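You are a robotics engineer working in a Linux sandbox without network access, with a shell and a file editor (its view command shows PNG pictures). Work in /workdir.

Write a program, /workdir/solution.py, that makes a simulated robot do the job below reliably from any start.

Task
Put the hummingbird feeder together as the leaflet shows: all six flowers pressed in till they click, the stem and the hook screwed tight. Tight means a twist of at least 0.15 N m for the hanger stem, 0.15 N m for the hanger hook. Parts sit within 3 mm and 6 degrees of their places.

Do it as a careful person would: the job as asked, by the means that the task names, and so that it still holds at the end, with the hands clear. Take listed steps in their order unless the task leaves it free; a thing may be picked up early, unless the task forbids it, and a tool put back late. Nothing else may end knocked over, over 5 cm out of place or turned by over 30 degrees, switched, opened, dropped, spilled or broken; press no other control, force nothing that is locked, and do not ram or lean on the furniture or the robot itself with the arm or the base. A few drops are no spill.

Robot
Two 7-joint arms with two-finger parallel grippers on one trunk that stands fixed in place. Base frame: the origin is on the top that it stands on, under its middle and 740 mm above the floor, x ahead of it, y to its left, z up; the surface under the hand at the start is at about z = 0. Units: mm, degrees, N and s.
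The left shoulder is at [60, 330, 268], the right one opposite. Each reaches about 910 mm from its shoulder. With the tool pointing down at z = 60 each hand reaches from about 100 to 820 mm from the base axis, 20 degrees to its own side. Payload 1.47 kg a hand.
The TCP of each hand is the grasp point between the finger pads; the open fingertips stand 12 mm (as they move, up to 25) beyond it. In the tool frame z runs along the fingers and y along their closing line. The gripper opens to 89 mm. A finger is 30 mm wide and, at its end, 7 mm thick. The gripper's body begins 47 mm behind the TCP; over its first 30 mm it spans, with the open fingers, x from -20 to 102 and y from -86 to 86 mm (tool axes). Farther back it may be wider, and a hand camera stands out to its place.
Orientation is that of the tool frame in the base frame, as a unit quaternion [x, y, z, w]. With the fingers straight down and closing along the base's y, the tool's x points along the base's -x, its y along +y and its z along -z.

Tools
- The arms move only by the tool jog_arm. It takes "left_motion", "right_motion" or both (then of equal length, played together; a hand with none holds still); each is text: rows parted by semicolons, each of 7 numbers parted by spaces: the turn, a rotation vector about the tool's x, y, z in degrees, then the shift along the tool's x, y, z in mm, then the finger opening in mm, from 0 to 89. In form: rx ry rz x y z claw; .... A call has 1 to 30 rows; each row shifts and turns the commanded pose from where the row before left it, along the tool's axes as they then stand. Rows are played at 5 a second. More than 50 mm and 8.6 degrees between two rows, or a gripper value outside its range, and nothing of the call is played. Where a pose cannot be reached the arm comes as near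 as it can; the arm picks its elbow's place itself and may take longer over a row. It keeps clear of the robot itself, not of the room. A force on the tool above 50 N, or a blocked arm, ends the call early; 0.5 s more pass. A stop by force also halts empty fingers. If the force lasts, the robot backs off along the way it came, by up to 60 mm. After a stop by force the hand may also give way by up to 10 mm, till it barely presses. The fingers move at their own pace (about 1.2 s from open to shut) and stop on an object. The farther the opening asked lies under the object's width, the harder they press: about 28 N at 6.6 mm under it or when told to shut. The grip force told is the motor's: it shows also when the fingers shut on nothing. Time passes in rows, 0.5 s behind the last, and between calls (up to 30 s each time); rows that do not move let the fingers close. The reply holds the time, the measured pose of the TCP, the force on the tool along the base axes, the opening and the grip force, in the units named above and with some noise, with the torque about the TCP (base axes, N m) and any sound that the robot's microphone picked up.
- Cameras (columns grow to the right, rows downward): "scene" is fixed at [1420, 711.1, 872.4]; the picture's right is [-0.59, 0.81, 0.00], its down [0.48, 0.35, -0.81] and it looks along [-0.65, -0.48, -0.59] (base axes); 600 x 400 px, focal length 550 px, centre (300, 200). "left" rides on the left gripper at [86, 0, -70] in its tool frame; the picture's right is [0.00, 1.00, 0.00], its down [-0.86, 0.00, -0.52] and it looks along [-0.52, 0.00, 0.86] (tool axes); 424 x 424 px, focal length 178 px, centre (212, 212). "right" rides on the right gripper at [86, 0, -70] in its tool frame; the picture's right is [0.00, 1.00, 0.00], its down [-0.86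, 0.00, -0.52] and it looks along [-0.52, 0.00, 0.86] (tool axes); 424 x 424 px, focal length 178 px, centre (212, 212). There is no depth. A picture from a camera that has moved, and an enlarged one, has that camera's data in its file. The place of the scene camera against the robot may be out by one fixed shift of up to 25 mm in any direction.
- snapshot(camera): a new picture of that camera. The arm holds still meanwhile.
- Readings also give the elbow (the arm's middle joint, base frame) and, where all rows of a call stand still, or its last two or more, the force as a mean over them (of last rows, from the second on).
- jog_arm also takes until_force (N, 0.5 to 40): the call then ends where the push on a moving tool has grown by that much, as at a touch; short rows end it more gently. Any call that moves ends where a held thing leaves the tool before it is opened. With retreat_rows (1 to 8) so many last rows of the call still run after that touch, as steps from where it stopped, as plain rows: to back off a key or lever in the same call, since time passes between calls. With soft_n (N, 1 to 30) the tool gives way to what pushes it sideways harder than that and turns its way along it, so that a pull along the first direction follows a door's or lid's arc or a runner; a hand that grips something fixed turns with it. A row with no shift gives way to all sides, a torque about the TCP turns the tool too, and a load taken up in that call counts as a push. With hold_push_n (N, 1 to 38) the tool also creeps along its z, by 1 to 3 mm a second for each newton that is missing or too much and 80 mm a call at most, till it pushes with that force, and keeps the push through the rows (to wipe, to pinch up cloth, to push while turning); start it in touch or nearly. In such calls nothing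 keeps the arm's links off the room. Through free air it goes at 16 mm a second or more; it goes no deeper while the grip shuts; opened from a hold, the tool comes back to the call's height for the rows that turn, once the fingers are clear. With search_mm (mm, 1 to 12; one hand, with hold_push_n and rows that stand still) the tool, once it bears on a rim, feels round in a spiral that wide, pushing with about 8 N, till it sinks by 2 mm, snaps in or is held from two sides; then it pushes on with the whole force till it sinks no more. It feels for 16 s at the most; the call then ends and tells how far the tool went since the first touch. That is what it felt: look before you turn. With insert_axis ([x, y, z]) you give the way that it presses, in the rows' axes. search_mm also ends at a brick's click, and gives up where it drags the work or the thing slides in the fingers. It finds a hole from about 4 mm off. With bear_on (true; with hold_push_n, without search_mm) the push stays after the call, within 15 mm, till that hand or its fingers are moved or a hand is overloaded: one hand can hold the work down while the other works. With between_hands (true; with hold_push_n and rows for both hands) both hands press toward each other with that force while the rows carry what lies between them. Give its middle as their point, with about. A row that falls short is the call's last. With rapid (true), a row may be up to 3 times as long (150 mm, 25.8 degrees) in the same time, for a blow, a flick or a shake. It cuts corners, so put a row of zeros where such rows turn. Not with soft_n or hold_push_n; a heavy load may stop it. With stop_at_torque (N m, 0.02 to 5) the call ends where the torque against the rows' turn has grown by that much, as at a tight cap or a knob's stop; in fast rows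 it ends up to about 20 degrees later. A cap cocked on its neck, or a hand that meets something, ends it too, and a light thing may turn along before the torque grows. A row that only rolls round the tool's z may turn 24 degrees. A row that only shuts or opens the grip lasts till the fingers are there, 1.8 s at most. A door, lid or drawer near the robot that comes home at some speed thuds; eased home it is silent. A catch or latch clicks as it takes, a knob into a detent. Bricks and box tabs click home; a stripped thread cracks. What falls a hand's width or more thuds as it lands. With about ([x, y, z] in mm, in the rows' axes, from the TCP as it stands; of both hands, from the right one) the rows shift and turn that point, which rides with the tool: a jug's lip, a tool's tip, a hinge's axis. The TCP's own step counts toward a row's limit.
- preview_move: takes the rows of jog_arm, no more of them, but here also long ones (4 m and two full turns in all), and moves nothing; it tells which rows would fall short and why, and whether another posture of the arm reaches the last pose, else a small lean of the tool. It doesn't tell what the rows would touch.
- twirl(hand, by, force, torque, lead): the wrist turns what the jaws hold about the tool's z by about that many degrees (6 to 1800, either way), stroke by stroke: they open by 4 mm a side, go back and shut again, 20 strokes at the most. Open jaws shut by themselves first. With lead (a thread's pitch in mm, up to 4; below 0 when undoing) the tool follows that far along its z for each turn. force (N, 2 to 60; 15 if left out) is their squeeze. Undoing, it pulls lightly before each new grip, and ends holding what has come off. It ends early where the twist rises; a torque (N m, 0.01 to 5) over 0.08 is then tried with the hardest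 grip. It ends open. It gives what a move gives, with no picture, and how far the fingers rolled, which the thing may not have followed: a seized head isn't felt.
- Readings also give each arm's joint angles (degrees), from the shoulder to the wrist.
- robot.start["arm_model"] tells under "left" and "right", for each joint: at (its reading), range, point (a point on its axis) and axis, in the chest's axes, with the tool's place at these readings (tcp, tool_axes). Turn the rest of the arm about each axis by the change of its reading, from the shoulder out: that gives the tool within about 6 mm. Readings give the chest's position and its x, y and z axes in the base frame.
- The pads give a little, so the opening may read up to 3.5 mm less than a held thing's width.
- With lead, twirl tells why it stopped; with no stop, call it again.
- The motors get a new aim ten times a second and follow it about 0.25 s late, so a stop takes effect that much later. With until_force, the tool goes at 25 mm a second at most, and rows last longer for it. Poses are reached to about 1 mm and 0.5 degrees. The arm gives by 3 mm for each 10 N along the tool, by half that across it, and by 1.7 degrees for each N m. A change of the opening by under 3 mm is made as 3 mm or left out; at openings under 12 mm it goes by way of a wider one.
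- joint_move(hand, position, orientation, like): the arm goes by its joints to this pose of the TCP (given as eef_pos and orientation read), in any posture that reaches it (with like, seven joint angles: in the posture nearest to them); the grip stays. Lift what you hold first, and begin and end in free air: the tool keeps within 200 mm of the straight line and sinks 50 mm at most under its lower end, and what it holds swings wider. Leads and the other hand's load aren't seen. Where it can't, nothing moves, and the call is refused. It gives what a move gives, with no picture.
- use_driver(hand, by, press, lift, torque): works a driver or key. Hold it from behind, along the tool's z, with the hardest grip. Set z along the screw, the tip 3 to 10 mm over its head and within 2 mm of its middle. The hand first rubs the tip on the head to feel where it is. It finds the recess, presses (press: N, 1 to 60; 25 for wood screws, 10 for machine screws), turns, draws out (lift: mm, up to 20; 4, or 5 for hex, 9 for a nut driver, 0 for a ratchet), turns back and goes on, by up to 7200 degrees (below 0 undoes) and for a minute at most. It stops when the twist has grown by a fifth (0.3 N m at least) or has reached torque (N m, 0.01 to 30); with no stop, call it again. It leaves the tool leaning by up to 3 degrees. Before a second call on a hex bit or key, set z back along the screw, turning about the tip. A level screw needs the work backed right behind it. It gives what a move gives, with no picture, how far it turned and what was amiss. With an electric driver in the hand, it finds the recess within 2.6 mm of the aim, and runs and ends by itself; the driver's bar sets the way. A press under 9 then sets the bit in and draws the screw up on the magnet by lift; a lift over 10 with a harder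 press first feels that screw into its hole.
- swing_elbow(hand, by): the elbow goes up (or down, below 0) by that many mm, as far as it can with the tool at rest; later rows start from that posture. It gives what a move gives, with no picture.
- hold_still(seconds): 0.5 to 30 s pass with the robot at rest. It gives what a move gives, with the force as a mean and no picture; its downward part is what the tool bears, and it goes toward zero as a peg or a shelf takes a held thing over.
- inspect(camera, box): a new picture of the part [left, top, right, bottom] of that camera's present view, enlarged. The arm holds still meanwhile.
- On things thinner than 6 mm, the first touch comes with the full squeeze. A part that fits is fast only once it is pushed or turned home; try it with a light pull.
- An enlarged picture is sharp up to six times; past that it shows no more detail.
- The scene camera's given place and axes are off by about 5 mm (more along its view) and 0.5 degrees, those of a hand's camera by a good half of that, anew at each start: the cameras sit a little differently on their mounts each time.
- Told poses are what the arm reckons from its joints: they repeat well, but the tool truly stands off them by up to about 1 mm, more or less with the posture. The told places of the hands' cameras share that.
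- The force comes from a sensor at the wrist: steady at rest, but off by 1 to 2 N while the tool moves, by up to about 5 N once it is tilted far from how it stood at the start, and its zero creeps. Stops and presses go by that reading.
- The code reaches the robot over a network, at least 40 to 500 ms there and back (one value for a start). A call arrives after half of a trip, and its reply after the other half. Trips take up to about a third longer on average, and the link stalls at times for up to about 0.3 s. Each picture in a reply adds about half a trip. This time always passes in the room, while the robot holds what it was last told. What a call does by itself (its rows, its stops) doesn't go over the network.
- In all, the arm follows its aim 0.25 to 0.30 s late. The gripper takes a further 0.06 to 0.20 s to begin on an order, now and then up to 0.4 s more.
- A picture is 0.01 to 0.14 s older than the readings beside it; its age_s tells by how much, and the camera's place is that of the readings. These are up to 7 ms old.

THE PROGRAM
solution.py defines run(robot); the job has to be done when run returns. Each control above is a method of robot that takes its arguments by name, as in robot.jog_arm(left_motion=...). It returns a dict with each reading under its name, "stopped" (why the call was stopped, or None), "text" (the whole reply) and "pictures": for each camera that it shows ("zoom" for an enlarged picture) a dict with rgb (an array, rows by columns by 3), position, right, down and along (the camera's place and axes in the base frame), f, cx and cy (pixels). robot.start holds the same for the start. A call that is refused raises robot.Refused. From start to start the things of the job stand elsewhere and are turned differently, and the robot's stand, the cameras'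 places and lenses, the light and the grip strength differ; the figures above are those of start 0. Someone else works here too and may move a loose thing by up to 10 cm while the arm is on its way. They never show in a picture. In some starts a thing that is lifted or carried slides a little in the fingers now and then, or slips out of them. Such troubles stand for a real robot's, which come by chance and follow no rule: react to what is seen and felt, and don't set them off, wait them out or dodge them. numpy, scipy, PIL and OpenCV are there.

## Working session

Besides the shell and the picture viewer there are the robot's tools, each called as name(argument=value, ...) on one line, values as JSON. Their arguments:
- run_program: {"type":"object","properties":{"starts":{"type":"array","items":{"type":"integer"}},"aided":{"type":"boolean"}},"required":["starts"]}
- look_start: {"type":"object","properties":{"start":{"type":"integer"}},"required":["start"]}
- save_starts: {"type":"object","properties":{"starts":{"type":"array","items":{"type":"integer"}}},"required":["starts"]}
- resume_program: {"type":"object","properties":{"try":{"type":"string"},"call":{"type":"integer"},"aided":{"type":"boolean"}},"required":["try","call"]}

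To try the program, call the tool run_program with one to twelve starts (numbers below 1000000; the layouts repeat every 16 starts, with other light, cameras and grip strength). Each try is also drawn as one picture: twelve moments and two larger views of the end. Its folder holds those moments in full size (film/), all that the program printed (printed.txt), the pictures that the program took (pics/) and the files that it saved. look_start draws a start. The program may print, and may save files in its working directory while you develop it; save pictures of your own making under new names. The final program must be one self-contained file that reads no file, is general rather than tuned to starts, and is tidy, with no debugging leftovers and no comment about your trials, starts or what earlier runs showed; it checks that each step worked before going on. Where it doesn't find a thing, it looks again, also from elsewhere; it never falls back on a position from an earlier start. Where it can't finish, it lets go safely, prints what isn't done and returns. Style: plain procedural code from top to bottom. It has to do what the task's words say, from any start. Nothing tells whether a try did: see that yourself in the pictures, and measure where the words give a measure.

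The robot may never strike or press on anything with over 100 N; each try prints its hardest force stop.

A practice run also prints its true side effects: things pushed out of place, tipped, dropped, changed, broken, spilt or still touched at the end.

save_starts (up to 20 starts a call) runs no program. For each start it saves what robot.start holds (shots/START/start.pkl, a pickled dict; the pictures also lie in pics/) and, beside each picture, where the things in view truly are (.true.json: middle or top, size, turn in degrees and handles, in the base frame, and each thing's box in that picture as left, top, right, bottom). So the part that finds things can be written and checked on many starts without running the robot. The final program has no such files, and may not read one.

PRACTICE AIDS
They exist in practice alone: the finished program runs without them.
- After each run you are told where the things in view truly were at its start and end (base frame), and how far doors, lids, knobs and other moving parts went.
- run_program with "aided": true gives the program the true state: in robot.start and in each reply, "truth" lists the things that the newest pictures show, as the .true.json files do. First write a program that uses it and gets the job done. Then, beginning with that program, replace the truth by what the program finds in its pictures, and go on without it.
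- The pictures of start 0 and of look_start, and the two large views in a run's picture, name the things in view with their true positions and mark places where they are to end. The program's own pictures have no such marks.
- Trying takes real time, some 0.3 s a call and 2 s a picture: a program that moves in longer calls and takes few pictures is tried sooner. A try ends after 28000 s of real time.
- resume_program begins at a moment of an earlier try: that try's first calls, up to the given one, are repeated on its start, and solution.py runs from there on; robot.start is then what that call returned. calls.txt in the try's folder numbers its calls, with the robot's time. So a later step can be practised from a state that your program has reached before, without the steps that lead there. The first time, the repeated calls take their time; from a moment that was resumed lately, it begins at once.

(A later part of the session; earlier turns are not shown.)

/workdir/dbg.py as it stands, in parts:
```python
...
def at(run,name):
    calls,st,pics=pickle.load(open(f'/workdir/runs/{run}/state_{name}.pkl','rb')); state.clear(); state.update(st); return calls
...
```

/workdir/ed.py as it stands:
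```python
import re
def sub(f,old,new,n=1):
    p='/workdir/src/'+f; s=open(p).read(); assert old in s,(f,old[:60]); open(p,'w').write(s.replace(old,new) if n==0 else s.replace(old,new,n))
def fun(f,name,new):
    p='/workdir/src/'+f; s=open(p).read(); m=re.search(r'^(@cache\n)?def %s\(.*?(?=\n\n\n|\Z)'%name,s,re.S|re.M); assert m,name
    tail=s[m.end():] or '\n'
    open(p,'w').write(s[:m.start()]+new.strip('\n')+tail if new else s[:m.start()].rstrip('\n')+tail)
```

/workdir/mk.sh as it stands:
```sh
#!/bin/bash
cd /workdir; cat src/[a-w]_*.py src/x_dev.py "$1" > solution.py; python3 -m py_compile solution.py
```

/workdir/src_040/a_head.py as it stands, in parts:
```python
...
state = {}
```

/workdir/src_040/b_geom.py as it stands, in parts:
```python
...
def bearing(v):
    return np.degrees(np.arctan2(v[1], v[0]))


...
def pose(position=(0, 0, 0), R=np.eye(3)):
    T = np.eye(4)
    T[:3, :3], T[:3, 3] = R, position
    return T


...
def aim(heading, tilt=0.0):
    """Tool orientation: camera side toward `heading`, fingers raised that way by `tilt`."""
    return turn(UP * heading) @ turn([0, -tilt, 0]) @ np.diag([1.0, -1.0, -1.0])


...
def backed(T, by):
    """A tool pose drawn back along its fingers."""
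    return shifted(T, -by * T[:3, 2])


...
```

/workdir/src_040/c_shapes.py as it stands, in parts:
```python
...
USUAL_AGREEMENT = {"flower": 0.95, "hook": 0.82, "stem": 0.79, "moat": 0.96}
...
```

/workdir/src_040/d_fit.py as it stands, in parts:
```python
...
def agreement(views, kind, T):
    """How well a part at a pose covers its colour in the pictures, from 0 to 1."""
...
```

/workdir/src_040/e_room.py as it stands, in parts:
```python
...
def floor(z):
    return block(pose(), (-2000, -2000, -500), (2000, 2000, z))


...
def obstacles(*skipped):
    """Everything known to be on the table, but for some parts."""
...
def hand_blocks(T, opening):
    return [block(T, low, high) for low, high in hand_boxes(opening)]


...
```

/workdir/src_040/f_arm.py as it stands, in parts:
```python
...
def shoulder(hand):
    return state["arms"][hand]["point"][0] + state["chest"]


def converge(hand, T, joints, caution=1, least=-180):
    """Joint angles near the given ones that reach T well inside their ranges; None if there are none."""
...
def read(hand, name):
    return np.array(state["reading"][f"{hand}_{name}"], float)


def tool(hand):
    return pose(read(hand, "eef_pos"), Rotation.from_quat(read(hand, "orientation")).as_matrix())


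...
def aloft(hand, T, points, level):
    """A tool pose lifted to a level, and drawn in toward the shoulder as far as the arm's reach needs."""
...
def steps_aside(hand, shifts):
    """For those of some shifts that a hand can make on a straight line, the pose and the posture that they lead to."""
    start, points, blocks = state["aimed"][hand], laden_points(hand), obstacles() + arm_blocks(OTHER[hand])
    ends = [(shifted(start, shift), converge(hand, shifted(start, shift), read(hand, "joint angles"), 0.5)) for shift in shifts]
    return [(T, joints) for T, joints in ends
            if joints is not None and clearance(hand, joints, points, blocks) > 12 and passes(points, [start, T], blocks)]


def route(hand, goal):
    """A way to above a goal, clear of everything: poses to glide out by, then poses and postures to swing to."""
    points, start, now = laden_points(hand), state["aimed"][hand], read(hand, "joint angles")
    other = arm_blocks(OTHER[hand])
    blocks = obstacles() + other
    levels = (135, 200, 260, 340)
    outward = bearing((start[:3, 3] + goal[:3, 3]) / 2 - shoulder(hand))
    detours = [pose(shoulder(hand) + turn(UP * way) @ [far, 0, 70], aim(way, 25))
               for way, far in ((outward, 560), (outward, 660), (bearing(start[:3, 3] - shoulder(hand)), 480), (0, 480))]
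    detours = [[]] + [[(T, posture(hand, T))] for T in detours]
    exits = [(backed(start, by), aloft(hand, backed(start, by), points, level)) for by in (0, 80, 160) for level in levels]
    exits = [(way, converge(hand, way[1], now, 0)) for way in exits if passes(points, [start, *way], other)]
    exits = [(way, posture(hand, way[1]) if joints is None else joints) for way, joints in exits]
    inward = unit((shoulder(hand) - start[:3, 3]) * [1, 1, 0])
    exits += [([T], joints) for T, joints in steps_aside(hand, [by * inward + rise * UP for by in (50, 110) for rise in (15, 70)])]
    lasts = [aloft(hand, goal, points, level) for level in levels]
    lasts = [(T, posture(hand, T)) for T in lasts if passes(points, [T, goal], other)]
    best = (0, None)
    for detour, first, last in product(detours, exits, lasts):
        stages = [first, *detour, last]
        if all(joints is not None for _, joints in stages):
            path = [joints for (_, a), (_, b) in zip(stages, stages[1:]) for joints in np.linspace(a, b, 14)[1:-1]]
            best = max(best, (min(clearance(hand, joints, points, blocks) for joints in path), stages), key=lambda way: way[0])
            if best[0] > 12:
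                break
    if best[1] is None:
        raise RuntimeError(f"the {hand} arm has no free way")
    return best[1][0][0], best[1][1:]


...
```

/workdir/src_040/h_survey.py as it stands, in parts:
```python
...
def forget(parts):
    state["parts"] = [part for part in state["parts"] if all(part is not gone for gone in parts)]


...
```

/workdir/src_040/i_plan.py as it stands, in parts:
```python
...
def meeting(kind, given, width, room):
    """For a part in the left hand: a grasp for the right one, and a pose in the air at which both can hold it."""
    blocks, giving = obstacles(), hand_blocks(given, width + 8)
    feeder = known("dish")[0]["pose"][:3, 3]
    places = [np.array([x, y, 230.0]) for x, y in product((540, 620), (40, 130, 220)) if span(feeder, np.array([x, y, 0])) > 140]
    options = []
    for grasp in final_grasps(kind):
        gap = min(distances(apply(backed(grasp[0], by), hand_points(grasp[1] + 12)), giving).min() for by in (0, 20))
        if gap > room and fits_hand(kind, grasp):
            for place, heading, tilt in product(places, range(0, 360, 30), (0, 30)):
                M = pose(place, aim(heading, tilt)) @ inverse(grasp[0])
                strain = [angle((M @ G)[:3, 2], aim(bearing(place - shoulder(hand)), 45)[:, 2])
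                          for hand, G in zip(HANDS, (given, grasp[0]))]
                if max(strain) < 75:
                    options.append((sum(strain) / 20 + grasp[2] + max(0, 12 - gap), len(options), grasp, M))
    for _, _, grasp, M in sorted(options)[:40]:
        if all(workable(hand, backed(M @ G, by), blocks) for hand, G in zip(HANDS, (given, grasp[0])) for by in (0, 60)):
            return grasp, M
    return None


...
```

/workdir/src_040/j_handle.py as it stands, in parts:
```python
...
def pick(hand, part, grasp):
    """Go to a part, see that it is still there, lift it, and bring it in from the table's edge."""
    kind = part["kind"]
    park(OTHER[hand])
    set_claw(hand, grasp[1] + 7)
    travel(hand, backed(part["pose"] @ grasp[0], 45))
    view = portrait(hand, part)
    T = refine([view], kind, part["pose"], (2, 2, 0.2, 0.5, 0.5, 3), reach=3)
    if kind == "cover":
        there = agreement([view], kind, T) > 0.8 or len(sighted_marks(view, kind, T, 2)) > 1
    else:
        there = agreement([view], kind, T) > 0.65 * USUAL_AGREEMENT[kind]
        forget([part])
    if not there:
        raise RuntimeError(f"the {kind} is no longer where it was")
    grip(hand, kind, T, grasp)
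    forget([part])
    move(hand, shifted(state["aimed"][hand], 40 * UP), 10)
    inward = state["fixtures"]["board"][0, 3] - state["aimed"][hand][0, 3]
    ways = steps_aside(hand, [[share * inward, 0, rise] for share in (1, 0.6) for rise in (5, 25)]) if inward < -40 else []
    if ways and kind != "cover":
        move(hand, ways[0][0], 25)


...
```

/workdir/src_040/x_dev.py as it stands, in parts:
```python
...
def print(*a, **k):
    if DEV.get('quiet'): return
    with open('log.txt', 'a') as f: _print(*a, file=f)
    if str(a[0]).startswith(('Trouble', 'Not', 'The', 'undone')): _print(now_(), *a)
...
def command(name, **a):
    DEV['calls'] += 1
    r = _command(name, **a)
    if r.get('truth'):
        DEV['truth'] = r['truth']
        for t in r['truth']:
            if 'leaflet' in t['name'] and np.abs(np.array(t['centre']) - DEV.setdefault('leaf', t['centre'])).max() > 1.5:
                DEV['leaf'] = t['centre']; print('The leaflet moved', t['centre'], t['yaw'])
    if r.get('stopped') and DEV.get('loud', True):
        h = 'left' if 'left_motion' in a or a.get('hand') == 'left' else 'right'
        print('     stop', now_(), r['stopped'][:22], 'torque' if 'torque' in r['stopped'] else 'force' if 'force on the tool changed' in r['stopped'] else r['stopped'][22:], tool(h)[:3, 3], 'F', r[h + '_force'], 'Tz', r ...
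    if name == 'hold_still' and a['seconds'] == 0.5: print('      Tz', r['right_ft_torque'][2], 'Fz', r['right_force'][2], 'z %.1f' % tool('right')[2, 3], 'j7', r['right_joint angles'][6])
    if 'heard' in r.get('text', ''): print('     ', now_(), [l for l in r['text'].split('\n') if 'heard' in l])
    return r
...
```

```bash
cd /workdir; cat > /tmp/p.py <<'E'
exec(open('/workdir/ed.py').read())
sub('j_handle.py','''        there = agreement([view], kind, T) > 0.65 * USUAL_AGREEMENT[kind]
        forget([part])
    if not there:
''','''        there = agreement([view], kind, T) > 0.47 * USUAL_AGREEMENT[kind]
        forget([part])
    if not there:
        state["failed grasps"].append(T @ grasp[0])
''')
sub('f_arm.py','''    exits = [(backed(start, by), aloft(hand, backed(start, by), points, level)) for by in (0, 80, 160) for level in levels]
''','''    backs = [backed(start, by) for by in (0, 80, 160) if not by or start[2, 2] < -0.5 or steps_aside(hand, [-by * start[:3, 2]])]
    exits = [(T, aloft(hand, T, points, level)) for T in backs for level in levels]
''')
sub('i_plan.py','''    blocks, giving = obstacles(), hand_blocks(given, width + 8)
''','''    blocks, giving = obstacles() + [floor(40)], hand_blocks(given, width + 8)
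''')
E
python3 /tmp/p.py; cat t10.py; cat t19.py; cat > /tmp/q.py <<'E'
exec(open('/workdir/dbg.py').read())
at('040_start129','free1')
T=tool('left'); T=backed(T,-70); j=converge('left',T,read('left','joint angles'),0)
state['aimed']['left']=T; state['reading']=dict(state['reading']); state['reading']['left_joint angles']=j; state['reading']['left_eef_pos']=T[:3,3]
place=np.array([330.,520,300]); out,st=route('left',pose(place,aim(bearing(place-shoulder('left')))))
print([o[:3,3] for o in out],[s[0][:3,3] for s in st])
E
python3 /tmp/q.py
```

```text
exec(open('/workdir/off.py').read())
import types
fits=pickle.load(open('v/fits.pkl','rb'))
for r in RUNS:
    n=int(r.split('start')[1]); st=pickle.load(open('shots/%d/start.pkl'%(n%16),'rb'))
    begin(types.SimpleNamespace(start=st)); L,T=load(r)
    for nm,key,off in(('board','peg',0),('leaflet','leaflet',92)):
        b=[t for t in T if key in t['name']][0]; state['fixtures'][nm]=pose([*b['centre'][:2],0],turn(UP*(b['yaw']-90)))@pose([off,0,0])
    d=np.array([t for t in T if 'dish' in t['name']][0]['centre'])*[1,1,0]
    remember('dish',pose(d),True); remember('cover',pose(d+27*UP),True)
    for (rr,k),F in fits.items():
        if rr==r: remember(k.split()[0],F)
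    last=[None]; out='L%d'%(n%16); t0=time.time()
    def pick(h,p,g):
        global out
        out+=' %s%s%s/%.0f'%(h[0],p['kind'][0],g[3][1:] if g[3] else 'ROUGH',angle((p['pose']@g[0])[:3,2],-UP)); forget([p]); last[0]=(h,g)
    def hand_over(*a):
        global out; out+='>'
    def shove_feeder(pl):
        global out; out+=' SHOVE'
    def set_down(h,pl):
        global out; out+='v%d'%len(pl)
    holes=list(d+circle(54.1,6)+33*UP); holes.sort(key=lambda h:-span(h,shoulder('left')))
    for kind,z in [('flower',0)]*6+[('stem',60),('moat',129.4),('hook',164.5)]:
        try:
            tg=[pose(x) for x in holes] if kind=='flower' else [pose(d+z*UP)]; last[0]=None
            h=fetch(known(kind,False),tg)
            t=tg[0]
            if last[0] and last[0][0]==h:
                g=last[0][1]; t=next(t for t in tg if placing(h,kind,inverse(g[0]),g[1],t)[1] is not None)
            if kind=='flower': holes=[x for x in holes if span(x,t[:3,3])>1]
            remember(kind,pose(d+54*UP) if kind=='stem' else t,True)
        except RuntimeError as e: out+=' !'+str(e)[-12:]
    print(out.replace(', ',','),'%.0fs'%(time.time()-t0),flush=True)
exec(open('/workdir/off.py').read())
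import types
fits=pickle.load(open('v/fits.pkl','rb'))
rng=np.random.default_rng(int(sys.argv[3]) if len(sys.argv)>3 else 0)
kind,lean=sys.argv[1],float(sys.argv[2])
for r in RUNS:
    n=int(r.split('start')[1]); st=pickle.load(open('shots/%d/start.pkl'%(n%16),'rb'))
    begin(types.SimpleNamespace(start=st)); L,T=load(r)
    for nm,key,off in(('board','peg',0),('leaflet','leaflet',92)):
        b=[t for t in T if key in t['name']][0]; state['fixtures'][nm]=pose([*b['centre'][:2],0],turn(UP*(b['yaw']-90)))@pose([off,0,0])
    d=np.array([t for t in T if 'dish' in t['name']][0]['centre'])*[1,1,0]
    remember('dish',pose(d),True); remember('cover',pose(d+27*UP),True)
    for (rr,k),F in fits.items():
        if rr==r and (kind=='flower' or 'flower' not in k): remember(k.split()[0],F)
    if kind in('moat','hook'):
        forget(known('stem')); remember('stem',pose(d+54*UP),True)
    out='L%d'%(n%16); t0=time.time()
    def pick(h,p,g):
        global out
        out+=' %s%s%s/%.0f'%(h[0],p['kind'][0],g[3] if g[3] else 'ROUGH',angle((p['pose']@g[0])[:3,2],-UP)); forget([p]); state['held'][h]=dict(kind=p['kind'],pose=inverse(g[0]),width=g[1],rest=p['pose'])
    def hand_over(*a):
        global out; out+='>'
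    def shove_feeder(pl):
        global out; out+=' SHOVE'
    def set_down(h,pl,*a):
        global out
        held=state['held'][h]; kind=held['kind']
        for k,(R,place) in enumerate(product([(a[0] if a else held['rest'])[:3,:3]],pl)):
            T=placing(h,kind,held['pose'],held['width'],pose(place+UP*(6-lowest(kind,pose(R=R))),R))[1]
            if T is not None: break
        out+='v%d/%d lean %.0f hd %s'%(k,len(pl),angle(R[:,2],UP),None if T is None else round(heading_of(T))); state['held'][h]=None
    holes=list(d+circle(54.1,6)+33*UP); holes.sort(key=lambda h:-span(h,shoulder('left')))
    old=known(kind,False)[0]; forget([old])
    for trial in range(2):
        while True:
            R=turn(UP*rng.uniform(0,360))@turn([0,lean,0])@turn(UP*rng.uniform(0,360))
            p=old['pose'][:3,3]*[1,1,0]+np.append(rng.normal(0,50,2),0)
            P=pose(p,R)@pose(-MIDDLES[kind]); x,y,_=np.abs(apply(inverse(state['fixtures']['board']),p))
            P=shifted(P,UP*((10 if x<165 and y<140 else 0)-lowest(kind,P)))
            if distances(apply(P,np.vstack(SHAPES[kind])),obstacles()).min()>-0.1: break
        part=remember(kind,P); out+=' | %s'%apply(inverse(state['fixtures']['board']),p)[:2].round().astype(int).tolist()
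        try: fetch([part],[pose(x) for x in holes[:2]] if kind=='flower' else [pose(d+{'stem':60,'moat':129.4,'hook':164.5}[kind]*UP)])
        except RuntimeError as e: out+=' !'+str(e)[-12:]
        forget([part])
    print(out.replace(', ',','),'%.0fs'%(time.time()-t0),flush=True)
[array([475.2, 212.1, 178.7])] [array([330., 520., 300.])]
```

```bash
cd /workdir; nproc; (timeout 570 python3 t10.py > /tmp/t10.out 2>&1 &) ; (timeout 570 python3 t19.py stem 92 > /tmp/t19s.out 2>&1 &); (timeout 570 python3 t19.py hook 98 3 > /tmp/t19h.out 2>&1 &) ; timeout 570 python3 t19.py flower 180 > /tmp/t19f.out 2>&1; sleep 200; cat /tmp/t10.out /tmp/t19s.out /tmp/t19h.out /tmp/t19f.out
```

```text
2
L1 lf(12,0,6)/13 lf(12,-8,6)/11 lf(0,0,6)/1 lf(0,0,6)/2 lf(60,-8,3)/5 lf(48,-8,3)/9 rs(0,0,16)/0 lm(12,0,11)/9 lhROUGH/0v24 !e open first 37s
L3 lf(60,-8,3)/1 lf(24,-8,6)/24 lf(12,0,3)/12 lf(60,-8,3)/11 lf(-12,-8,3)/46 lf(60,-8,3)/17 rs(0,0,16)/0 lm(12,0,11)/12 lhROUGH/0v24 !e open first 8s
L6 lf(60,-8,3)/1 lf(0,0,6)/1 lf(0,0,6)/1 lf(60,-8,3)/14 lf(60,-8,6)/2 lfROUGH/0v24 !e open first rs(0,0,16)/0 lm(0,0,11)/1 lh(-96,-8,3)/8> 15s
L9 lf(12,0,6)/11 lf(60,-8,3)/8 lf(12,0,6)/12 lf(0,0,6)/0 lf(0,0,6)/1 lfROUGH/0v23 !e open first rs(0,0,16)/0 lm(12,0,11)/10 lhROUGH/0v24 !e open first 12s
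L2 lf(0,0,6)/1 lf(0,0,6)/1 lf(0,0,6)/1 lf(0,0,6)/2 lf(0,0,6)/1 rf(60,-8,3)/14 rs(0,0,16)/0 lm(0,0,11)/1 lhROUGH/0v24 !e open first 9s
L4 lf(24,0,3)/24 lf(24,-8,6)/23 lf(24,-8,6)/25 lf(12,0,3)/11 lf(12,0,6)/12 lf(0,8,6)/0 rs(0,0,16)/0 lm(12,0,6)/12 lh(-84,-8,3)/20> 19s
L5 lf(0,0,6)/1 lf(0,0,6)/1 lf(60,-8,3)/13 lf(0,0,6)/1 lf(0,0,6)/1 lf(0,0,6)/0 rs(0,0,16)/0 lm(0,0,11)/1 lhROUGH/0v24 !e open first 12s
L7 lf(24,-8,6)/23 lf(60,-8,3)/5 lf(12,0,3)/12 lf(12,0,6)/12 lf(0,0,6)/2 lf(60,-8,3)/5 rs(0,0,16)/0 lm(12,0,11)/11 lh(-84,-8,6)/1> 12s
L8 lf(0,0,6)/0 lf(0,0,6)/1 lf(0,0,6)/2 lf(0,0,6)/1 lf(0,8,6)/0 lf(48,-8,3)/11 rs(0,0,16)/0 lm(24,0,11)/8 lh(-96,-8,3)/7> 10s
L10 lf(0,0,6)/1 lf(0,0,6)/1 lf(60,-8,3)/6 lf(0,0,6)/1 lf(60,-8,3)/3 lfROUGH/0v24 !e open first rs(0,0,16)/0 lm(0,0,11)/1 lh(-84,-8,3)/18> 17s
L11 lf(60,-8,3)/5 lf(0,-8,6)/0 lf(-12,0,3)/13 lf(0,0,6)/1 lf(0,8,6)/2 lf(60,-8,3)/10 rs(0,0,16)/0 lm(0,0,11)/1 lhROUGH/0v24 !e open first 8s
L12 lf(0,8,6)/1 lf(0,0,6)/1 lf(0,0,6)/1 lf(0,0,6)/1 lf(0,0,6)/1 lf(0,0,6)/1 rs(0,0,16)/0 lm(-12,0,11)/13 lh(-84,-8,3)/17> 13s
L13 lf(24,-8,6)/24 lf(24,-8,6)/23 lf(12,0,6)/12 lf(12,-8,6)/11 lf(60,-8,3)/2 lf(60,-8,3)/14 rs(0,0,16)/0 lm(12,0,11)/12 lh(-96,-8,3)/8> 14s
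L14 lf(60,-8,3)/3 lf(60,-8,3)/8 lf(12,0,6)/12 lf(-12,-8,3)/46 lf(0,0,6)/0 lfROUGH/0v24 !e open first rs(0,0,16)/0 lm(12,0,11)/12 lh(-84,-8,3)/25> 16s
L15 lf(12,0,6)/12 lf(60,-8,3)/3 lf(12,0,6)/12 lf(0,0,6)/1 lf(0,0,6)/1 lf(60,-8,3)/2 rs(0,0,16)/0 lm(24,0,11)/7 lhROUGH/0v24 !e open first 8s
L0 lf(60,-8,3)/10 lf(0,0,6)/1 lf(0,0,6)/0 lf(0,0,6)/1 lf(0,0,6)/0 lfROUGH/0v24 !e open first rs(0,0,16)/0 lm(0,0,11)/1 lh(-84,-8,3)/4> 7s
L1 | [-38,-77] ls(7,-96,0,3)/8> | [-9,-32] ls(7,96,0,6)/4> 27s
L3 | [-101,-83] ls(7,-84,-8,6)/10> | [-133,-122] ls(7,96,0,6)/5> 49s
L6 | [-104,-68] ls(7,96,0,6)/4> | [-121,-96] ls(7,96,0,6)/7> 24s
L9 | [-135,-66] ls(7,96,0,6)/7> | [-129,-119] ls(7,-96,0,6)/4> 9s
L2 | [17,-109] ls(7,-96,0,6)/5> | [-68,-51] ls(7,-96,0,6)/8> 15s
L4 | [-87,-140] ls(7,-96,0,6)/5> | [-77,-139] ls(40,84,8,6)/8> 21s
L5 | [-100,-81] ls(7,-96,0,6)/6> | [-35,-122] ls(7,96,0,3)/11> 32s
L7 | [-141,-69] ls(7,96,0,6)/7> | [-122,-69] ls(7,-96,0,6)/8> 39s
L8 | [-66,-33] ls(7,-96,0,6)/7> | [-142,-198] ls(7,96,0,6)/5> 6s
L10 | [-97,-97] ls(7,96,0,6)/7> | [-40,-93] ls(7,96,0,6)/4> 7s
L1 | [104,-136] lh(5.6,-96,-8,11)/2> | [204,-117] lh(5.6,-84,-8,6)/15> 15s
L3 | [140,-29] lhROUGH/0v0/24 lean 98 hd -30 !e open first | [-38,-91] lh(5.6,96,8,6)/9> 23s
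L6 | [-63,89] lh(5.6,-72,-8,3)/38> | [-129,20] lh(5.6,-84,-8,3)/14> 26s
L9 | [-48,186] lh(5.6,-72,-8,6)/26> | [-60,218] lh(5.6,96,8,11)/3> 19s
L2 | [191,264] lh(5.6,-96,-8,11)/3> | [67,193] lh(5.6,96,8,11)/8> 8s
L4 | [188,-122] lh(5.6,-84,-8,3)/15> | [70,-135] lh(5.6,-84,-8,3)/20> 41s
L5 | [-200,59] lh(5.6,-72,-8,3)/30> | [-179,-23] lhROUGH/0v0/24 lean 98 hd -15 !e open first 6s
L7 | [-123,88] lh(5.6,-72,-8,6)/26> | [-92,248] lh(5.6,96,8,11)/7> 7s
L8 | [-132,101] lh(5.6,-96,-8,6)/2> | [-112,133] lh(5.6,-96,-8,6)/3> 7s
L10 | [40,123] lh(5.6,-96,-8,3)/14> | [-3,51] lh(5.6,96,8,6)/3> 7s
L11 | [-98,238] lh(5.6,-96,-8,6)/2> | [-131,109] lh(5.6,-96,-8,11)/8> 7s
L12 | [-55,40] lh(5.6,96,8,6)/11> | [-63,45] lh(5.6,96,8,6)/4> 14s
L13 | [-24,-22] lh(5.6,96,8,6)/12> | [-49,-4] lh(5.6,-96,-8,6)/3> 15s
L14 | [-9,14] lh(5.6,96,8,11)/7> | [-86,104] lh(5.6,96,8,6)/12> 13s
L1 | [-44,-121] lf(4,156,0,3)/24v0/24 lean 93 hd -90 !d over first | [-14,-77] lf(4,156,0,3)/24v0/24 lean 93 hd -90 !d over first 3s
L3 | [-40,-158] lf(4,156,0,3)/24v0/24 lean 93 hd -75 !d over first | [-71,-197] lf(4,156,0,3)/24v0/24 lean 93 hd -75 !d over first 2s
L6 | [6,-157] SHOVE !here it lies | [-7,-122] lf(4,156,0,3)/24v1/21 lean 93 hd -75 !d over first 3s
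L9 | [-112,-60] lf(4,156,0,3)/24v14/23 lean 93 hd -75 !d over first | [-55,-38] lf(4,156,0,3)/24v14/23 lean 93 hd -75 !d over first 3s
L2 | [75,-1] lf(4,156,0,3)/24v1/24 lean 93 hd 60 !d over first | [22,-161] lf(4,156,0,3)/24v1/24 lean 93 hd 60 !d over first 2s
L4 | [-65,-161] lf(4,156,0,3)/24v3/24 lean 93 hd -60 !d over first | [74,-61] lf(4,156,8,3)/24v23/24 lean 93 hd None !d over first 3s
L5 | [106,-187] lf(4,156,0,3)/24v2/24 lean 93 hd 60 !d over first | [-5,-179] lf(4,156,0,3)/24v2/24 lean 93 hd 60 !d over first 2s
L7 | [9,-183] lfROUGH/0v0/24 lean 180 hd -35 !e open first | [68,-169] lf(4,156,0,3)/24v1/24 lean 93 hd -90 !d over first 3s
L8 | [-116,-163] lf(4,156,0,3)/24v0/24 lean 93 hd -60 !d over first | [-150,-193] lf(4,156,0,3)/24v0/24 lean 93 hd -60 !d over first 2s
L10 | [92,-192] lf(4,156,0,3)/24v0/24 lean 93 hd -135 !d over first | [205,-70] lf(4,156,0,3)/24v0/24 lean 93 hd -135 !d over first 2s
L11 | [208,-146] lf(4,156,0,3)/24v0/24 lean 93 hd -75 !d over first | [208,-148] lf(4,156,0,3)/24v0/24 lean 93 hd -75 !d over first 2s
L12 | [80,-51] lf(4,156,0,3)/24v3/24 lean 93 hd -75 !d over first | [301,-108] SHOVE !here it lies 3s
L13 | [-129,-219] lf(4,156,0,3)/24v0/24 lean 93 hd -75 !d over first | [-149,-169] lf(4,156,0,3)/24v0/24 lean 93 hd -75 !d over first 2s
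L14 | [-205,-208] lf(4,156,0,3)/24v0/24 lean 93 hd -90 !d over first | [-52,-178] lf(4,156,0,3)/24v0/24 lean 93 hd -90 !d over first 2s
L15 | [15,-188] lf(4,156,0,3)/24v0/24 lean 93 hd -75 !d over first | [84,-173] lf(4,156,0,3)/24v0/24 lean 93 hd -75 !d over first 2s
L0 | [-116,-174] lf(4,156,0,3)/24v0/24 lean 93 hd -75 !d over first | [-81,-113] lf(4,156,0,3)/24v0/24 lean 93 hd -75 !d over first 2s
```

```bash
cd /workdir; cat > /tmp/p.py <<'E'
exec(open('/workdir/ed.py').read())
sub('x_dev.py','''    if 'heard' in r.get('text', ''):''','''    if 'leant' in r.get('text', ''): print('The arm leant', [l for l in r['text'].split('\\n') if 'leant' in l])
    if 'heard' in r.get('text', ''):''')
E
python3 /tmp/p.py; echo "DEV['maxtries']=10" > e.py; ./mk.sh e.py; rm -rf src_041; cp -r src src_041
```

```text
(no output)
```

run_program(starts=[129,140,142,143,144,145,146,147,148,149,152,153], aided=true)

```text
start 129: the program ran to its end; ended at 1144 s after 603 calls; force stops 0; side effects: none; picture: runs/041_start129/film.png
truly, at the start (base frame, mm): feeder dish middle [597.0, -92.0, 30.0], turned -74.0 degrees; feeder cover middle [582.0, -503.0, 24.0], turned -114.0 degrees; ant moat middle [575.0, 51.0, 22.0], turned -79.0 degrees; feeder flower middle [485.0, 77.0, 22.0], turned 67.0 degrees; feeder flower middle [709.0, 161.0, 22.0], turned -134.0 degrees; feeder flower middle [567.0, 275.0, 22.0], turned 147.0 degrees; feeder flower middle [631.0, 312.0, 19.0], turned -179.0 degrees; feeder flower middle [427.0, 226.0, 22.0], turned 122.0 degrees; feeder flower middle [721.0, 275.0, 19.0], turned 67.0 degrees; hanger stem middle [495.0, 122.0, 65.0], turned 85.0 degrees; hanger hook middle [724.0, 52.0, 13.0], turned 21.0 degrees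; feeder leaflet middle [256.0, -52.0, 133.0], turned 86.0 degrees; white peg board middle [571.0, 201.0, 12.0], turned 85.0 degrees; white cutting board middle [577.0, -459.0, 5.0], turned 90.0 degrees
truly, at the end (base frame, mm): feeder cover middle [607.0, -85.0, 41.0], turned -87.0 degrees; ant moat middle [607.0, -86.0, 144.0], turned -38.0 degrees; feeder flower middle [610.0, -139.0, 43.0], turned -55.0 degrees; feeder flower middle [655.0, -110.0, 43.0], turned 176.0 degrees; feeder flower middle [653.0, -56.0, 43.0], turned 87.0 degrees; feeder flower middle [605.0, -31.0, 43.0], turned 14.0 degrees; feeder flower middle [562.0, -114.0, 43.0], turned 64.0 degrees; feeder flower middle [559.0, -60.0, 43.0], turned -57.0 degrees; hanger stem middle [607.0, -85.0, 109.0], turned 165.0 degrees; hanger hook middle [607.0, -85.0, 186.0], turned 148.0 degrees; white cutting board middle [577.0, -459.0, 5.0], turned 90.0 degrees
[c427 t780] Trouble: the hook had to be taken out into the open first.
[c450 t826] Trouble: the hook cannot be handed over.
[c495 t918] Trouble: the hook had to be taken out into the open first.
[c603 t1144] The feeder is put together.

start 140: the program ran to its end; ended at 1009 s after 563 calls; force stops 0; side effects: none; picture: runs/041_start140/film.png
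truly, at the start (base frame, mm): feeder dish middle [510.0, -106.0, 30.0], turned -12.0 degrees; feeder cover middle [552.0, -496.0, 24.0], turned -145.0 degrees; ant moat middle [391.0, 152.0, 23.0], turned 59.0 degrees; feeder flower middle [724.0, 68.0, 22.0], turned 143.0 degrees; feeder flower middle [542.0, 278.0, 22.0], turned -85.0 degrees; feeder flower middle [684.0, 290.0, 22.0], turned 107.0 degrees; feeder flower middle [558.0, 193.0, 22.0], turned 82.0 degrees; feeder flower middle [725.0, 157.0, 22.0], turned 15.0 degrees; feeder flower middle [430.0, 248.0, 22.0], turned 24.0 degrees; hanger stem middle [493.0, 73.0, 65.0], turned 89.0 degrees; hanger hook middle [489.0, 124.0, 18.0], turned -33.0 degrees; feeder leaflet middle [269.0, -175.0, 133.0], turned 87.0 degrees; white peg board middle [565.0, 157.0, 12.0], turned 89.0 degrees
truly, at the end (base frame, mm): feeder dish middle [523.0, -102.0, 30.0], turned -45.0 degrees; feeder cover middle [523.0, -102.0, 41.0], turned -138.0 degrees; ant moat middle [523.0, -102.0, 144.0], turned 3.0 degrees; feeder flower middle [534.0, -155.0, 43.0], turned 85.0 degrees; feeder flower middle [471.0, -85.0, 43.0], turned -165.0 degrees; feeder flower middle [512.0, -49.0, 43.0], turned 45.0 degrees; feeder flower middle [574.0, -119.0, 43.0], turned 44.0 degrees; feeder flower middle [483.0, -138.0, 43.0], turned -57.0 degrees; feeder flower middle [563.0, -66.0, 43.0], turned -27.0 degrees; hanger stem middle [523.0, -102.0, 109.0], turned 164.0 degrees; hanger hook middle [522.0, -102.0, 186.0], turned 137.0 degrees; white cutting board middle [575.0, -445.0, 5.0], turned 90.0 degrees; feeder leaflet middle [269.0, -175.0, 133.0], turned 87.0 degrees
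[c33 t60] Trouble: the cover is no longer where it was.
[c351 t574] Trouble: the stem has slipped out of the right hand.
[c563 t1009] The feeder is put together.

start 142: the program ran to its end; ended at 1035 s after 629 calls; force stops 0; side effects: none; picture: runs/041_start142/film.png
truly, at the start (base frame, mm): feeder dish middle [604.0, -134.0, 30.0], turned -19.0 degrees; feeder cover middle [591.0, -427.0, 24.0], turned -139.0 degrees; ant moat middle [413.0, 294.0, 25.0], turned -109.0 degrees; feeder flower middle [731.0, 239.0, 22.0], turned 14.0 degrees; feeder flower middle [580.0, 63.0, 19.0], turned -89.0 degrees; feeder flower middle [648.0, 190.0, 19.0], turned 26.0 degrees; feeder flower middle [449.0, -13.0, 9.0], turned 169.0 degrees; feeder flower middle [758.0, 176.0, 9.0], turned 61.0 degrees; feeder flower middle [676.0, 275.0, 22.0], turned 166.0 degrees; hanger stem middle [500.0, 70.0, 65.0], turned 90.0 degrees; hanger hook middle [509.0, 289.0, 15.0], turned 158.0 degrees; feeder leaflet middle [251.0, -211.0, 133.0], turned 100.0 degrees; white peg board middle [570.0, 155.0, 12.0], turned 90.0 degrees
truly, at the end (base frame, mm): feeder cover middle [621.0, -124.0, 41.0], turned -165.0 degrees; ant moat middle [621.0, -123.0, 144.0], turned -172.0 degrees; feeder flower middle [569.0, -138.0, 43.0], turned -71.0 degrees; feeder flower middle [660.0, -162.0, 43.0], turned -11.0 degrees; feeder flower middle [674.0, -110.0, 43.0], turned 117.0 degrees; feeder flower middle [607.0, -176.0, 43.0], turned -161.0 degrees; feeder flower middle [635.0, -71.0, 43.0], turned -134.0 degrees; feeder flower middle [583.0, -85.0, 43.0], turned 162.0 degrees; hanger stem middle [621.0, -123.0, 109.0], turned 146.0 degrees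; hanger hook middle [621.0, -123.0, 186.0], turned 138.0 degrees; feeder leaflet middle [251.0, -211.0, 133.0], turned 100.0 degrees; white cutting board middle [591.0, -397.0, 5.0], turned 92.0 degrees
[c237 t359] Trouble: the flower does not go into its place.
[c328 t508] Trouble: the flower had to be taken out into the open first.
[c629 t1035] The feeder is put together.

start 143: the program ran to its end; ended at 970 s after 548 calls; force stops 0; side effects: none; picture: runs/041_start143/film.png
truly, at the start (base frame, mm): feeder dish middle [533.0, -186.0, 30.0], turned -14.0 degrees; feeder cover middle [681.0, -499.0, 24.0], turned -81.0 degrees; ant moat middle [712.0, 307.0, 22.0], turned -71.0 degrees; feeder flower middle [449.0, 95.0, 22.0], turned -47.0 degrees; feeder flower middle [600.0, 27.0, 22.0], turned -106.0 degrees; feeder flower middle [700.0, 43.0, 19.0], turned -38.0 degrees; feeder flower middle [494.0, 180.0, 22.0], turned 15.0 degrees; feeder flower middle [468.0, 311.0, 9.0], turned 7.0 degrees; feeder flower middle [514.0, 128.0, 22.0], turned 100.0 degrees; hanger stem middle [500.0, 70.0, 65.0], turned 90.0 degrees; hanger hook middle [714.0, 188.0, 18.0], turned 10.0 degrees; feeder leaflet middle [253.0, -197.0, 133.0], turned 84.0 degrees; white peg board middle [570.0, 155.0, 12.0], turned 90.0 degrees
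truly, at the end (base frame, mm): feeder dish middle [541.0, -182.0, 30.0], turned -57.0 degrees; feeder cover middle [541.0, -182.0, 41.0], turned -88.0 degrees; ant moat middle [540.0, -182.0, 144.0], turned 122.0 degrees; feeder flower middle [589.0, -207.0, 43.0], turned -93.0 degrees; feeder flower middle [543.0, -236.0, 43.0], turned -124.0 degrees; feeder flower middle [495.0, -210.0, 43.0], turned -99.0 degrees; feeder flower middle [587.0, -154.0, 43.0], turned -36.0 degrees; feeder flower middle [540.0, -128.0, 43.0], turned -174.0 degrees; feeder flower middle [494.0, -156.0, 43.0], turned 47.0 degrees; hanger stem middle [541.0, -182.0, 109.0], turned 139.0 degrees; hanger hook middle [541.0, -182.0, 186.0], turned 140.0 degrees; white cutting board middle [583.0, -481.0, 5.0], turned 92.0 degrees; feeder leaflet middle [253.0, -197.0, 133.0], turned 84.0 degrees
[c435 t735] Trouble: the hook had to be taken out into the open first.
[c548 t970] The feeder is put together.

start 144: the program ran to its end; ended at 1046 s after 614 calls; force stops 0; side effects: none; picture: runs/041_start144/film.png
truly, at the start (base frame, mm): feeder dish middle [552.0, -6.0, 30.0], turned 171.0 degrees; feeder cover middle [634.0, -293.0, 24.0], turned 106.0 degrees; ant moat middle [480.0, 296.0, 25.0], turned 151.0 degrees; feeder flower middle [600.0, 166.0, 22.0], turned 27.0 degrees; feeder flower middle [569.0, 440.0, 22.0], turned 136.0 degrees; feeder flower middle [364.0, 298.0, 22.0], turned 148.0 degrees; feeder flower middle [365.0, 194.0, 19.0], turned 84.0 degrees; feeder flower middle [446.0, 147.0, 9.0], turned -106.0 degrees; feeder flower middle [664.0, 431.0, 22.0], turned 134.0 degrees; hanger stem middle [450.0, 220.0, 65.0], turned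 90.0 degrees; hanger hook middle [690.0, 279.0, 12.0], turned -108.0 degrees; feeder leaflet middle [202.0, 8.0, 133.0], turned 81.0 degrees; white peg board middle [520.0, 305.0, 12.0], turned 90.0 degrees; white cutting board middle [537.0, -344.0, 5.0], turned 95.0 degrees
truly, at the end (base frame, mm): feeder cover middle [563.0, 7.0, 41.0], turned 109.0 degrees; ant moat middle [563.0, 7.0, 144.0], turned 115.0 degrees; feeder flower middle [581.0, -44.0, 43.0], turned -10.0 degrees; feeder flower middle [528.0, -33.0, 43.0], turned 80.0 degrees; feeder flower middle [511.0, 18.0, 43.0], turned -13.0 degrees; feeder flower middle [546.0, 59.0, 43.0], turned -50.0 degrees; feeder flower middle [616.0, -3.0, 43.0], turned -158.0 degrees; feeder flower middle [599.0, 48.0, 43.0], turned 66.0 degrees; hanger stem middle [563.0, 7.0, 109.0], turned 174.0 degrees; hanger hook middle [563.0, 7.0, 186.0], turned 163.0 degrees; white cutting board middle [537.0, -344.0, 5.0], turned 95.0 degrees; white peg board middle [520.0, 305.0, 12.0], turned 90.0 degrees
[c168 t266] Trouble: the flower is no longer where it was.
[c253 t402] Trouble: a flower that lay on its face had to be turned over first.
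[c323 t523] Trouble: the flower had to be taken out into the open first.
[c614 t1046] The feeder is put together.

start 145: the program ran to its end; ended at 892 s after 535 calls; force stops 0; side effects: none; picture: runs/041_start145/film.png
truly, at the start (base frame, mm): feeder dish middle [597.0, -92.0, 30.0], turned -74.0 degrees; feeder cover middle [582.0, -503.0, 24.0], turned -114.0 degrees; ant moat middle [575.0, 50.0, 22.0], turned -79.0 degrees; feeder flower middle [485.0, 77.0, 22.0], turned 67.0 degrees; feeder flower middle [709.0, 161.0, 22.0], turned -134.0 degrees; feeder flower middle [567.0, 274.0, 22.0], turned 147.0 degrees; feeder flower middle [631.0, 312.0, 19.0], turned -179.0 degrees; feeder flower middle [427.0, 225.0, 22.0], turned 122.0 degrees; feeder flower middle [721.0, 275.0, 19.0], turned 67.0 degrees; hanger stem middle [495.0, 122.0, 65.0], turned 85.0 degrees; hanger hook middle [724.0, 52.0, 13.0], turned 21.0 degrees; feeder leaflet middle [256.0, -52.0, 133.0], turned 86.0 degrees; white peg board middle [571.0, 201.0, 12.0], turned 85.0 degrees
truly, at the end (base frame, mm): feeder dish middle [610.0, -79.0, 30.0], turned -127.0 degrees; feeder cover middle [611.0, -80.0, 41.0], turned -111.0 degrees; ant moat middle [610.0, -79.0, 144.0], turned -57.0 degrees; feeder flower middle [591.0, -130.0, 43.0], turned -81.0 degrees; feeder flower middle [645.0, -121.0, 43.0], turned 151.0 degrees; feeder flower middle [664.0, -71.0, 43.0], turned 63.0 degrees; feeder flower middle [630.0, -29.0, 43.0], turned -9.0 degrees; feeder flower middle [557.0, -88.0, 43.0], turned 41.0 degrees; feeder flower middle [577.0, -38.0, 43.0], turned -79.0 degrees; hanger stem middle [610.0, -79.0, 109.0], turned 143.0 degrees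; hanger hook middle [610.0, -79.0, 186.0], turned 156.0 degrees; white cutting board middle [577.0, -459.0, 5.0], turned 90.0 degrees
[c424 t686] Trouble: the hook had to be taken out into the open first.
[c535 t892] The feeder is put together.

start 146: the program ran to its end; ended at 1250 s after 725 calls; force stops 0; side effects: none; picture: runs/041_start146/film.png
truly, at the start (base frame, mm): feeder dish middle [578.0, -41.0, 30.0], turned -88.0 degrees; feeder cover middle [593.0, -281.0, 24.0], turned 91.0 degrees; ant moat middle [391.0, 405.0, 25.0], turned 26.0 degrees; feeder flower middle [598.0, 200.0, 19.0], turned -96.0 degrees; feeder flower middle [378.0, 231.0, 22.0], turned -54.0 degrees; feeder flower middle [682.0, 377.0, 22.0], turned 163.0 degrees; feeder flower middle [524.0, 197.0, 22.0], turned -164.0 degrees; feeder flower middle [521.0, 283.0, 22.0], turned 103.0 degrees; feeder flower middle [445.0, 298.0, 22.0], turned 102.0 degrees; hanger stem middle [451.0, 214.0, 65.0], turned 89.0 degrees; hanger hook middle [682.0, 441.0, 13.0], turned -109.0 degrees; white peg board middle [522.0, 298.0, 12.0], turned 89.0 degrees; feeder leaflet middle [199.0, 8.0, 133.0], turned 80.0 degrees
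truly, at the end (base frame, mm): feeder cover middle [592.0, -28.0, 41.0], turned 101.0 degrees; ant moat middle [593.0, -28.0, 144.0], turned -52.0 degrees; feeder flower middle [581.0, 25.0, 43.0], turned -3.0 degrees; feeder flower middle [552.0, -64.0, 43.0], turned -100.0 degrees; feeder flower middle [541.0, -11.0, 43.0], turned 95.0 degrees; feeder flower middle [603.0, -81.0, 43.0], turned 139.0 degrees; feeder flower middle [643.0, -46.0, 43.0], turned 59.0 degrees; feeder flower middle [633.0, 7.0, 43.0], turned 59.0 degrees; hanger stem middle [592.0, -28.0, 109.0], turned 177.0 degrees; hanger hook middle [592.0, -28.0, 186.0], turned 164.0 degrees; white cutting board middle [525.0, -334.0, 5.0], turned 87.0 degrees; white peg board middle [522.0, 298.0, 12.0], turned 89.0 degrees
[c250 t405] The arm leant ['the right upper arm leant on something, up to 28 N']
[c251 t406] The arm leant ['the right upper arm leant on something, up to 32 N']
[c252 t408] The leaflet moved [202.0, 13.0, 133.0] 80.0
[c252 t408] The arm leant ['the right upper arm leant on something, up to 27 N']
[c296 t471] Trouble: the flower does not go into its place.
[c476 t801] Trouble: the moat has slipped out of the left hand.
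[c536 t885] Trouble: the moat does not go into its place.
[c613 t1020] Trouble: the hook had to be taken out into the open first.
[c725 t1250] The feeder is put together.

start 147: the program ran to its end; ended at 992 s after 595 calls; force stops 0; side effects: none; picture: runs/041_start147/film.png
truly, at the start (base frame, mm): feeder dish middle [640.0, -144.0, 30.0], turned -128.0 degrees; feeder cover middle [620.0, -444.0, 24.0], turned 68.0 degrees; ant moat middle [722.0, 264.0, 25.0], turned 147.0 degrees; feeder flower middle [685.0, 361.0, 9.0], turned 53.0 degrees; feeder flower middle [701.0, 91.0, 22.0], turned 177.0 degrees; feeder flower middle [581.0, 293.0, 19.0], turned 80.0 degrees; feeder flower middle [565.0, 36.0, 9.0], turned 86.0 degrees; feeder flower middle [391.0, 227.0, 9.0], turned 46.0 degrees; feeder flower middle [430.0, 95.0, 22.0], turned -28.0 degrees; hanger stem middle [500.0, 120.0, 65.0], turned 90.0 degrees; hanger hook middle [644.0, 165.0, 18.0], turned 171.0 degrees; feeder leaflet middle [246.0, -152.0, 133.0], turned 90.0 degrees; white cutting board middle [566.0, -434.0, 5.0], turned 87.0 degrees; white peg board middle [570.0, 205.0, 12.0], turned 90.0 degrees
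truly, at the end (base frame, mm): feeder dish middle [655.0, -138.0, 30.0], turned 171.0 degrees; feeder cover middle [656.0, -138.0, 41.0], turned 30.0 degrees; ant moat middle [655.0, -138.0, 144.0], turned 55.0 degrees; feeder flower middle [703.0, -111.0, 43.0], turned -85.0 degrees; feeder flower middle [656.0, -84.0, 43.0], turned -30.0 degrees; feeder flower middle [703.0, -165.0, 43.0], turned 173.0 degrees; feeder flower middle [656.0, -192.0, 43.0], turned 72.0 degrees; feeder flower middle [609.0, -111.0, 43.0], turned -144.0 degrees; feeder flower middle [609.0, -165.0, 43.0], turned -103.0 degrees; hanger stem middle [655.0, -138.0, 109.0], turned 127.0 degrees; hanger hook middle [655.0, -138.0, 186.0], turned 109.0 degrees; white cutting board middle [566.0, -434.0, 5.0], turned 87.0 degrees; feeder leaflet middle [246.0, -152.0, 133.0], turned 90.0 degrees
[c136 t211] Trouble: the flower is no longer where it was.
[c273 t419] Trouble: a flower that lay on its face had to be turned over first.
[c487 t784] Trouble: the hook had to be taken out into the open first.
[c595 t992] The feeder is put together.

start 148: the program ran to its end; ended at 847 s after 526 calls; force stops 0; side effects: none; picture: runs/041_start148/film.png
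truly, at the start (base frame, mm): feeder dish middle [623.0, -178.0, 30.0], turned 109.0 degrees; feeder cover middle [548.0, -421.0, 24.0], turned -81.0 degrees; ant moat middle [569.0, 168.0, 25.0], turned -2.0 degrees; feeder flower middle [445.0, 169.0, 22.0], turned -53.0 degrees; feeder flower middle [575.0, 69.0, 22.0], turned 83.0 degrees; feeder flower middle [622.0, 268.0, 27.0], turned -65.0 degrees; feeder flower middle [566.0, 278.0, 22.0], turned -175.0 degrees; feeder flower middle [485.0, 276.0, 22.0], turned 148.0 degrees; feeder flower middle [455.0, 220.0, 22.0], turned 3.0 degrees; hanger stem middle [512.0, 112.0, 65.0], turned 90.0 degrees; hanger hook middle [639.0, 78.0, 18.0], turned -76.0 degrees; feeder leaflet middle [257.0, -168.0, 133.0], turned 79.0 degrees; white peg board middle [581.0, 197.0, 12.0], turned 90.0 degrees
truly, at the end (base frame, mm): feeder dish middle [636.0, -174.0, 30.0], turned 59.0 degrees; feeder cover middle [636.0, -174.0, 41.0], turned -109.0 degrees; ant moat middle [636.0, -173.0, 144.0], turned -44.0 degrees; feeder flower middle [672.0, -214.0, 43.0], turned -104.0 degrees; feeder flower middle [619.0, -225.0, 43.0], turned -80.0 degrees; feeder flower middle [689.0, -163.0, 43.0], turned -145.0 degrees; feeder flower middle [601.0, -133.0, 43.0], turned 87.0 degrees; feeder flower middle [654.0, -123.0, 43.0], turned 26.0 degrees; feeder flower middle [583.0, -184.0, 43.0], turned -92.0 degrees; hanger stem middle [636.0, -174.0, 109.0], turned 142.0 degrees; hanger hook middle [636.0, -173.0, 186.0], turned 129.0 degrees; white cutting board middle [575.0, -458.0, 5.0], turned 89.0 degrees; feeder leaflet middle [257.0, -168.0, 133.0], turned 79.0 degrees
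[c246 t370] Trouble: the flower has slipped out of the left hand.
[c526 t847] The feeder is put together.

start 149: the program ran to its end; ended at 828 s after 505 calls; force stops 0; side effects: none; picture: runs/041_start149/film.png
truly, at the start (base frame, mm): feeder dish middle [489.0, -118.0, 30.0], turned -78.0 degrees; feeder cover middle [431.0, -423.0, 24.0], turned -120.0 degrees; ant moat middle [407.0, 265.0, 25.0], turned 10.0 degrees; feeder flower middle [647.0, 208.0, 9.0], turned -165.0 degrees; feeder flower middle [598.0, 336.0, 22.0], turned -24.0 degrees; feeder flower middle [347.0, 339.0, 22.0], turned 25.0 degrees; feeder flower middle [312.0, 129.0, 22.0], turned -69.0 degrees; feeder flower middle [477.0, 208.0, 22.0], turned 74.0 degrees; feeder flower middle [480.0, 79.0, 22.0], turned -122.0 degrees; hanger stem middle [398.0, 120.0, 65.0], turned 88.0 degrees; hanger hook middle [344.0, 234.0, 18.0], turned 66.0 degrees; white peg board middle [471.0, 203.0, 12.0], turned 88.0 degrees; feeder leaflet middle [173.0, -25.0, 133.0], turned 88.0 degrees
truly, at the end (base frame, mm): feeder dish middle [497.0, -110.0, 30.0], turned -121.0 degrees; feeder cover middle [498.0, -110.0, 41.0], turned -117.0 degrees; ant moat middle [497.0, -110.0, 144.0], turned -16.0 degrees; feeder flower middle [552.0, -107.0, 43.0], turned 29.0 degrees; feeder flower middle [469.0, -64.0, 43.0], turned -110.0 degrees; feeder flower middle [522.0, -62.0, 43.0], turned -67.0 degrees; feeder flower middle [527.0, -155.0, 43.0], turned -115.0 degrees; feeder flower middle [444.0, -112.0, 43.0], turned -13.0 degrees; feeder flower middle [473.0, -158.0, 43.0], turned -123.0 degrees; hanger stem middle [497.0, -110.0, 109.0], turned 138.0 degrees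; hanger hook middle [497.0, -110.0, 186.0], turned 143.0 degrees; white cutting board middle [477.0, -396.0, 5.0], turned 85.0 degrees
[c505 t828] The feeder is put together.

start 152: the program ran to its end; ended at 922 s after 508 calls; force stops 0; side effects: none; picture: runs/041_start152/film.png
truly, at the start (base frame, mm): feeder dish middle [557.0, -72.0, 30.0], turned 28.0 degrees; feeder cover middle [576.0, -442.0, 24.0], turned 86.0 degrees; ant moat middle [620.0, 108.0, 22.0], turned 23.0 degrees; feeder flower middle [537.0, 274.0, 22.0], turned 100.0 degrees; feeder flower middle [398.0, 113.0, 22.0], turned 153.0 degrees; feeder flower middle [525.0, 403.0, 9.0], turned -65.0 degrees; feeder flower middle [443.0, 246.0, 22.0], turned 83.0 degrees; feeder flower middle [423.0, 182.0, 22.0], turned -11.0 degrees; feeder flower middle [687.0, 139.0, 22.0], turned -67.0 degrees; hanger stem middle [469.0, 158.0, 65.0], turned 96.0 degrees; hanger hook middle [387.0, 333.0, 18.0], turned -98.0 degrees; feeder leaflet middle [206.0, 57.0, 133.0], turned 86.0 degrees; white peg board middle [531.0, 249.0, 12.0], turned 96.0 degrees; white cutting board middle [544.0, -352.0, 5.0], turned 90.0 degrees
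truly, at the end (base frame, mm): feeder dish middle [566.0, -57.0, 30.0], turned -15.0 degrees; feeder cover middle [566.0, -57.0, 41.0], turned 78.0 degrees; ant moat middle [565.0, -57.0, 144.0], turned -10.0 degrees; feeder flower middle [526.0, -21.0, 43.0], turned 20.0 degrees; feeder flower middle [555.0, -110.0, 43.0], turned 92.0 degrees; feeder flower middle [577.0, -4.0, 43.0], turned 67.0 degrees; feeder flower middle [617.0, -40.0, 43.0], turned 18.0 degrees; feeder flower middle [514.0, -74.0, 43.0], turned -83.0 degrees; feeder flower middle [606.0, -93.0, 43.0], turned -126.0 degrees; hanger stem middle [566.0, -57.0, 109.0], turned 161.0 degrees; hanger hook middle [566.0, -57.0, 186.0], turned 120.0 degrees; white cutting board middle [544.0, -352.0, 5.0], turned 90.0 degrees
[c508 t922] The feeder is put together.

start 153: the program ran to its end; ended at 978 s after 566 calls; force stops 0; side effects: none; picture: runs/041_start153/film.png
truly, at the start (base frame, mm): feeder dish middle [588.0, -141.0, 30.0], turned 0.0 degrees; feeder cover middle [608.0, -365.0, 24.0], turned -71.0 degrees; ant moat middle [488.0, 142.0, 25.0], turned 70.0 degrees; feeder flower middle [420.0, 139.0, 22.0], turned -15.0 degrees; feeder flower middle [749.0, 137.0, 9.0], turned -56.0 degrees; feeder flower middle [555.0, 161.0, 19.0], turned 132.0 degrees; feeder flower middle [448.0, 28.0, 22.0], turned -71.0 degrees; feeder flower middle [413.0, 191.0, 22.0], turned 64.0 degrees; feeder flower middle [658.0, 227.0, 22.0], turned 62.0 degrees; hanger stem middle [500.0, 20.0, 65.0], turned 90.0 degrees; hanger hook middle [490.0, 246.0, 12.0], turned -52.0 degrees; feeder leaflet middle [259.0, -148.0, 133.0], turned 92.0 degrees; white peg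 board middle [570.0, 105.0, 12.0], turned 90.0 degrees
truly, at the end (base frame, mm): feeder dish middle [599.0, -128.0, 30.0], turned -18.0 degrees; feeder cover middle [599.0, -128.0, 41.0], turned -79.0 degrees; ant moat middle [599.0, -129.0, 144.0], turned 63.0 degrees; feeder flower middle [559.0, -164.0, 43.0], turned -43.0 degrees; feeder flower middle [650.0, -145.0, 43.0], turned -112.0 degrees; feeder flower middle [589.0, -75.0, 43.0], turned -101.0 degrees; feeder flower middle [610.0, -181.0, 43.0], turned -102.0 degrees; feeder flower middle [548.0, -111.0, 43.0], turned 0.0 degrees; feeder flower middle [640.0, -92.0, 43.0], turned 45.0 degrees; hanger stem middle [599.0, -128.0, 109.0], turned 178.0 degrees; hanger hook middle [598.0, -128.0, 186.0], turned 152.0 degrees; white cutting board middle [568.0, -476.0, 5.0], turned 93.0 degrees; feeder leaflet middle [259.0, -148.0, 133.0], turned 92.0 degrees
[c251 t394] Trouble: the flower had to be taken out into the open first.
[c457 t762] Trouble: the hook had to be taken out into the open first.
[c566 t978] The feeder is put together.
```

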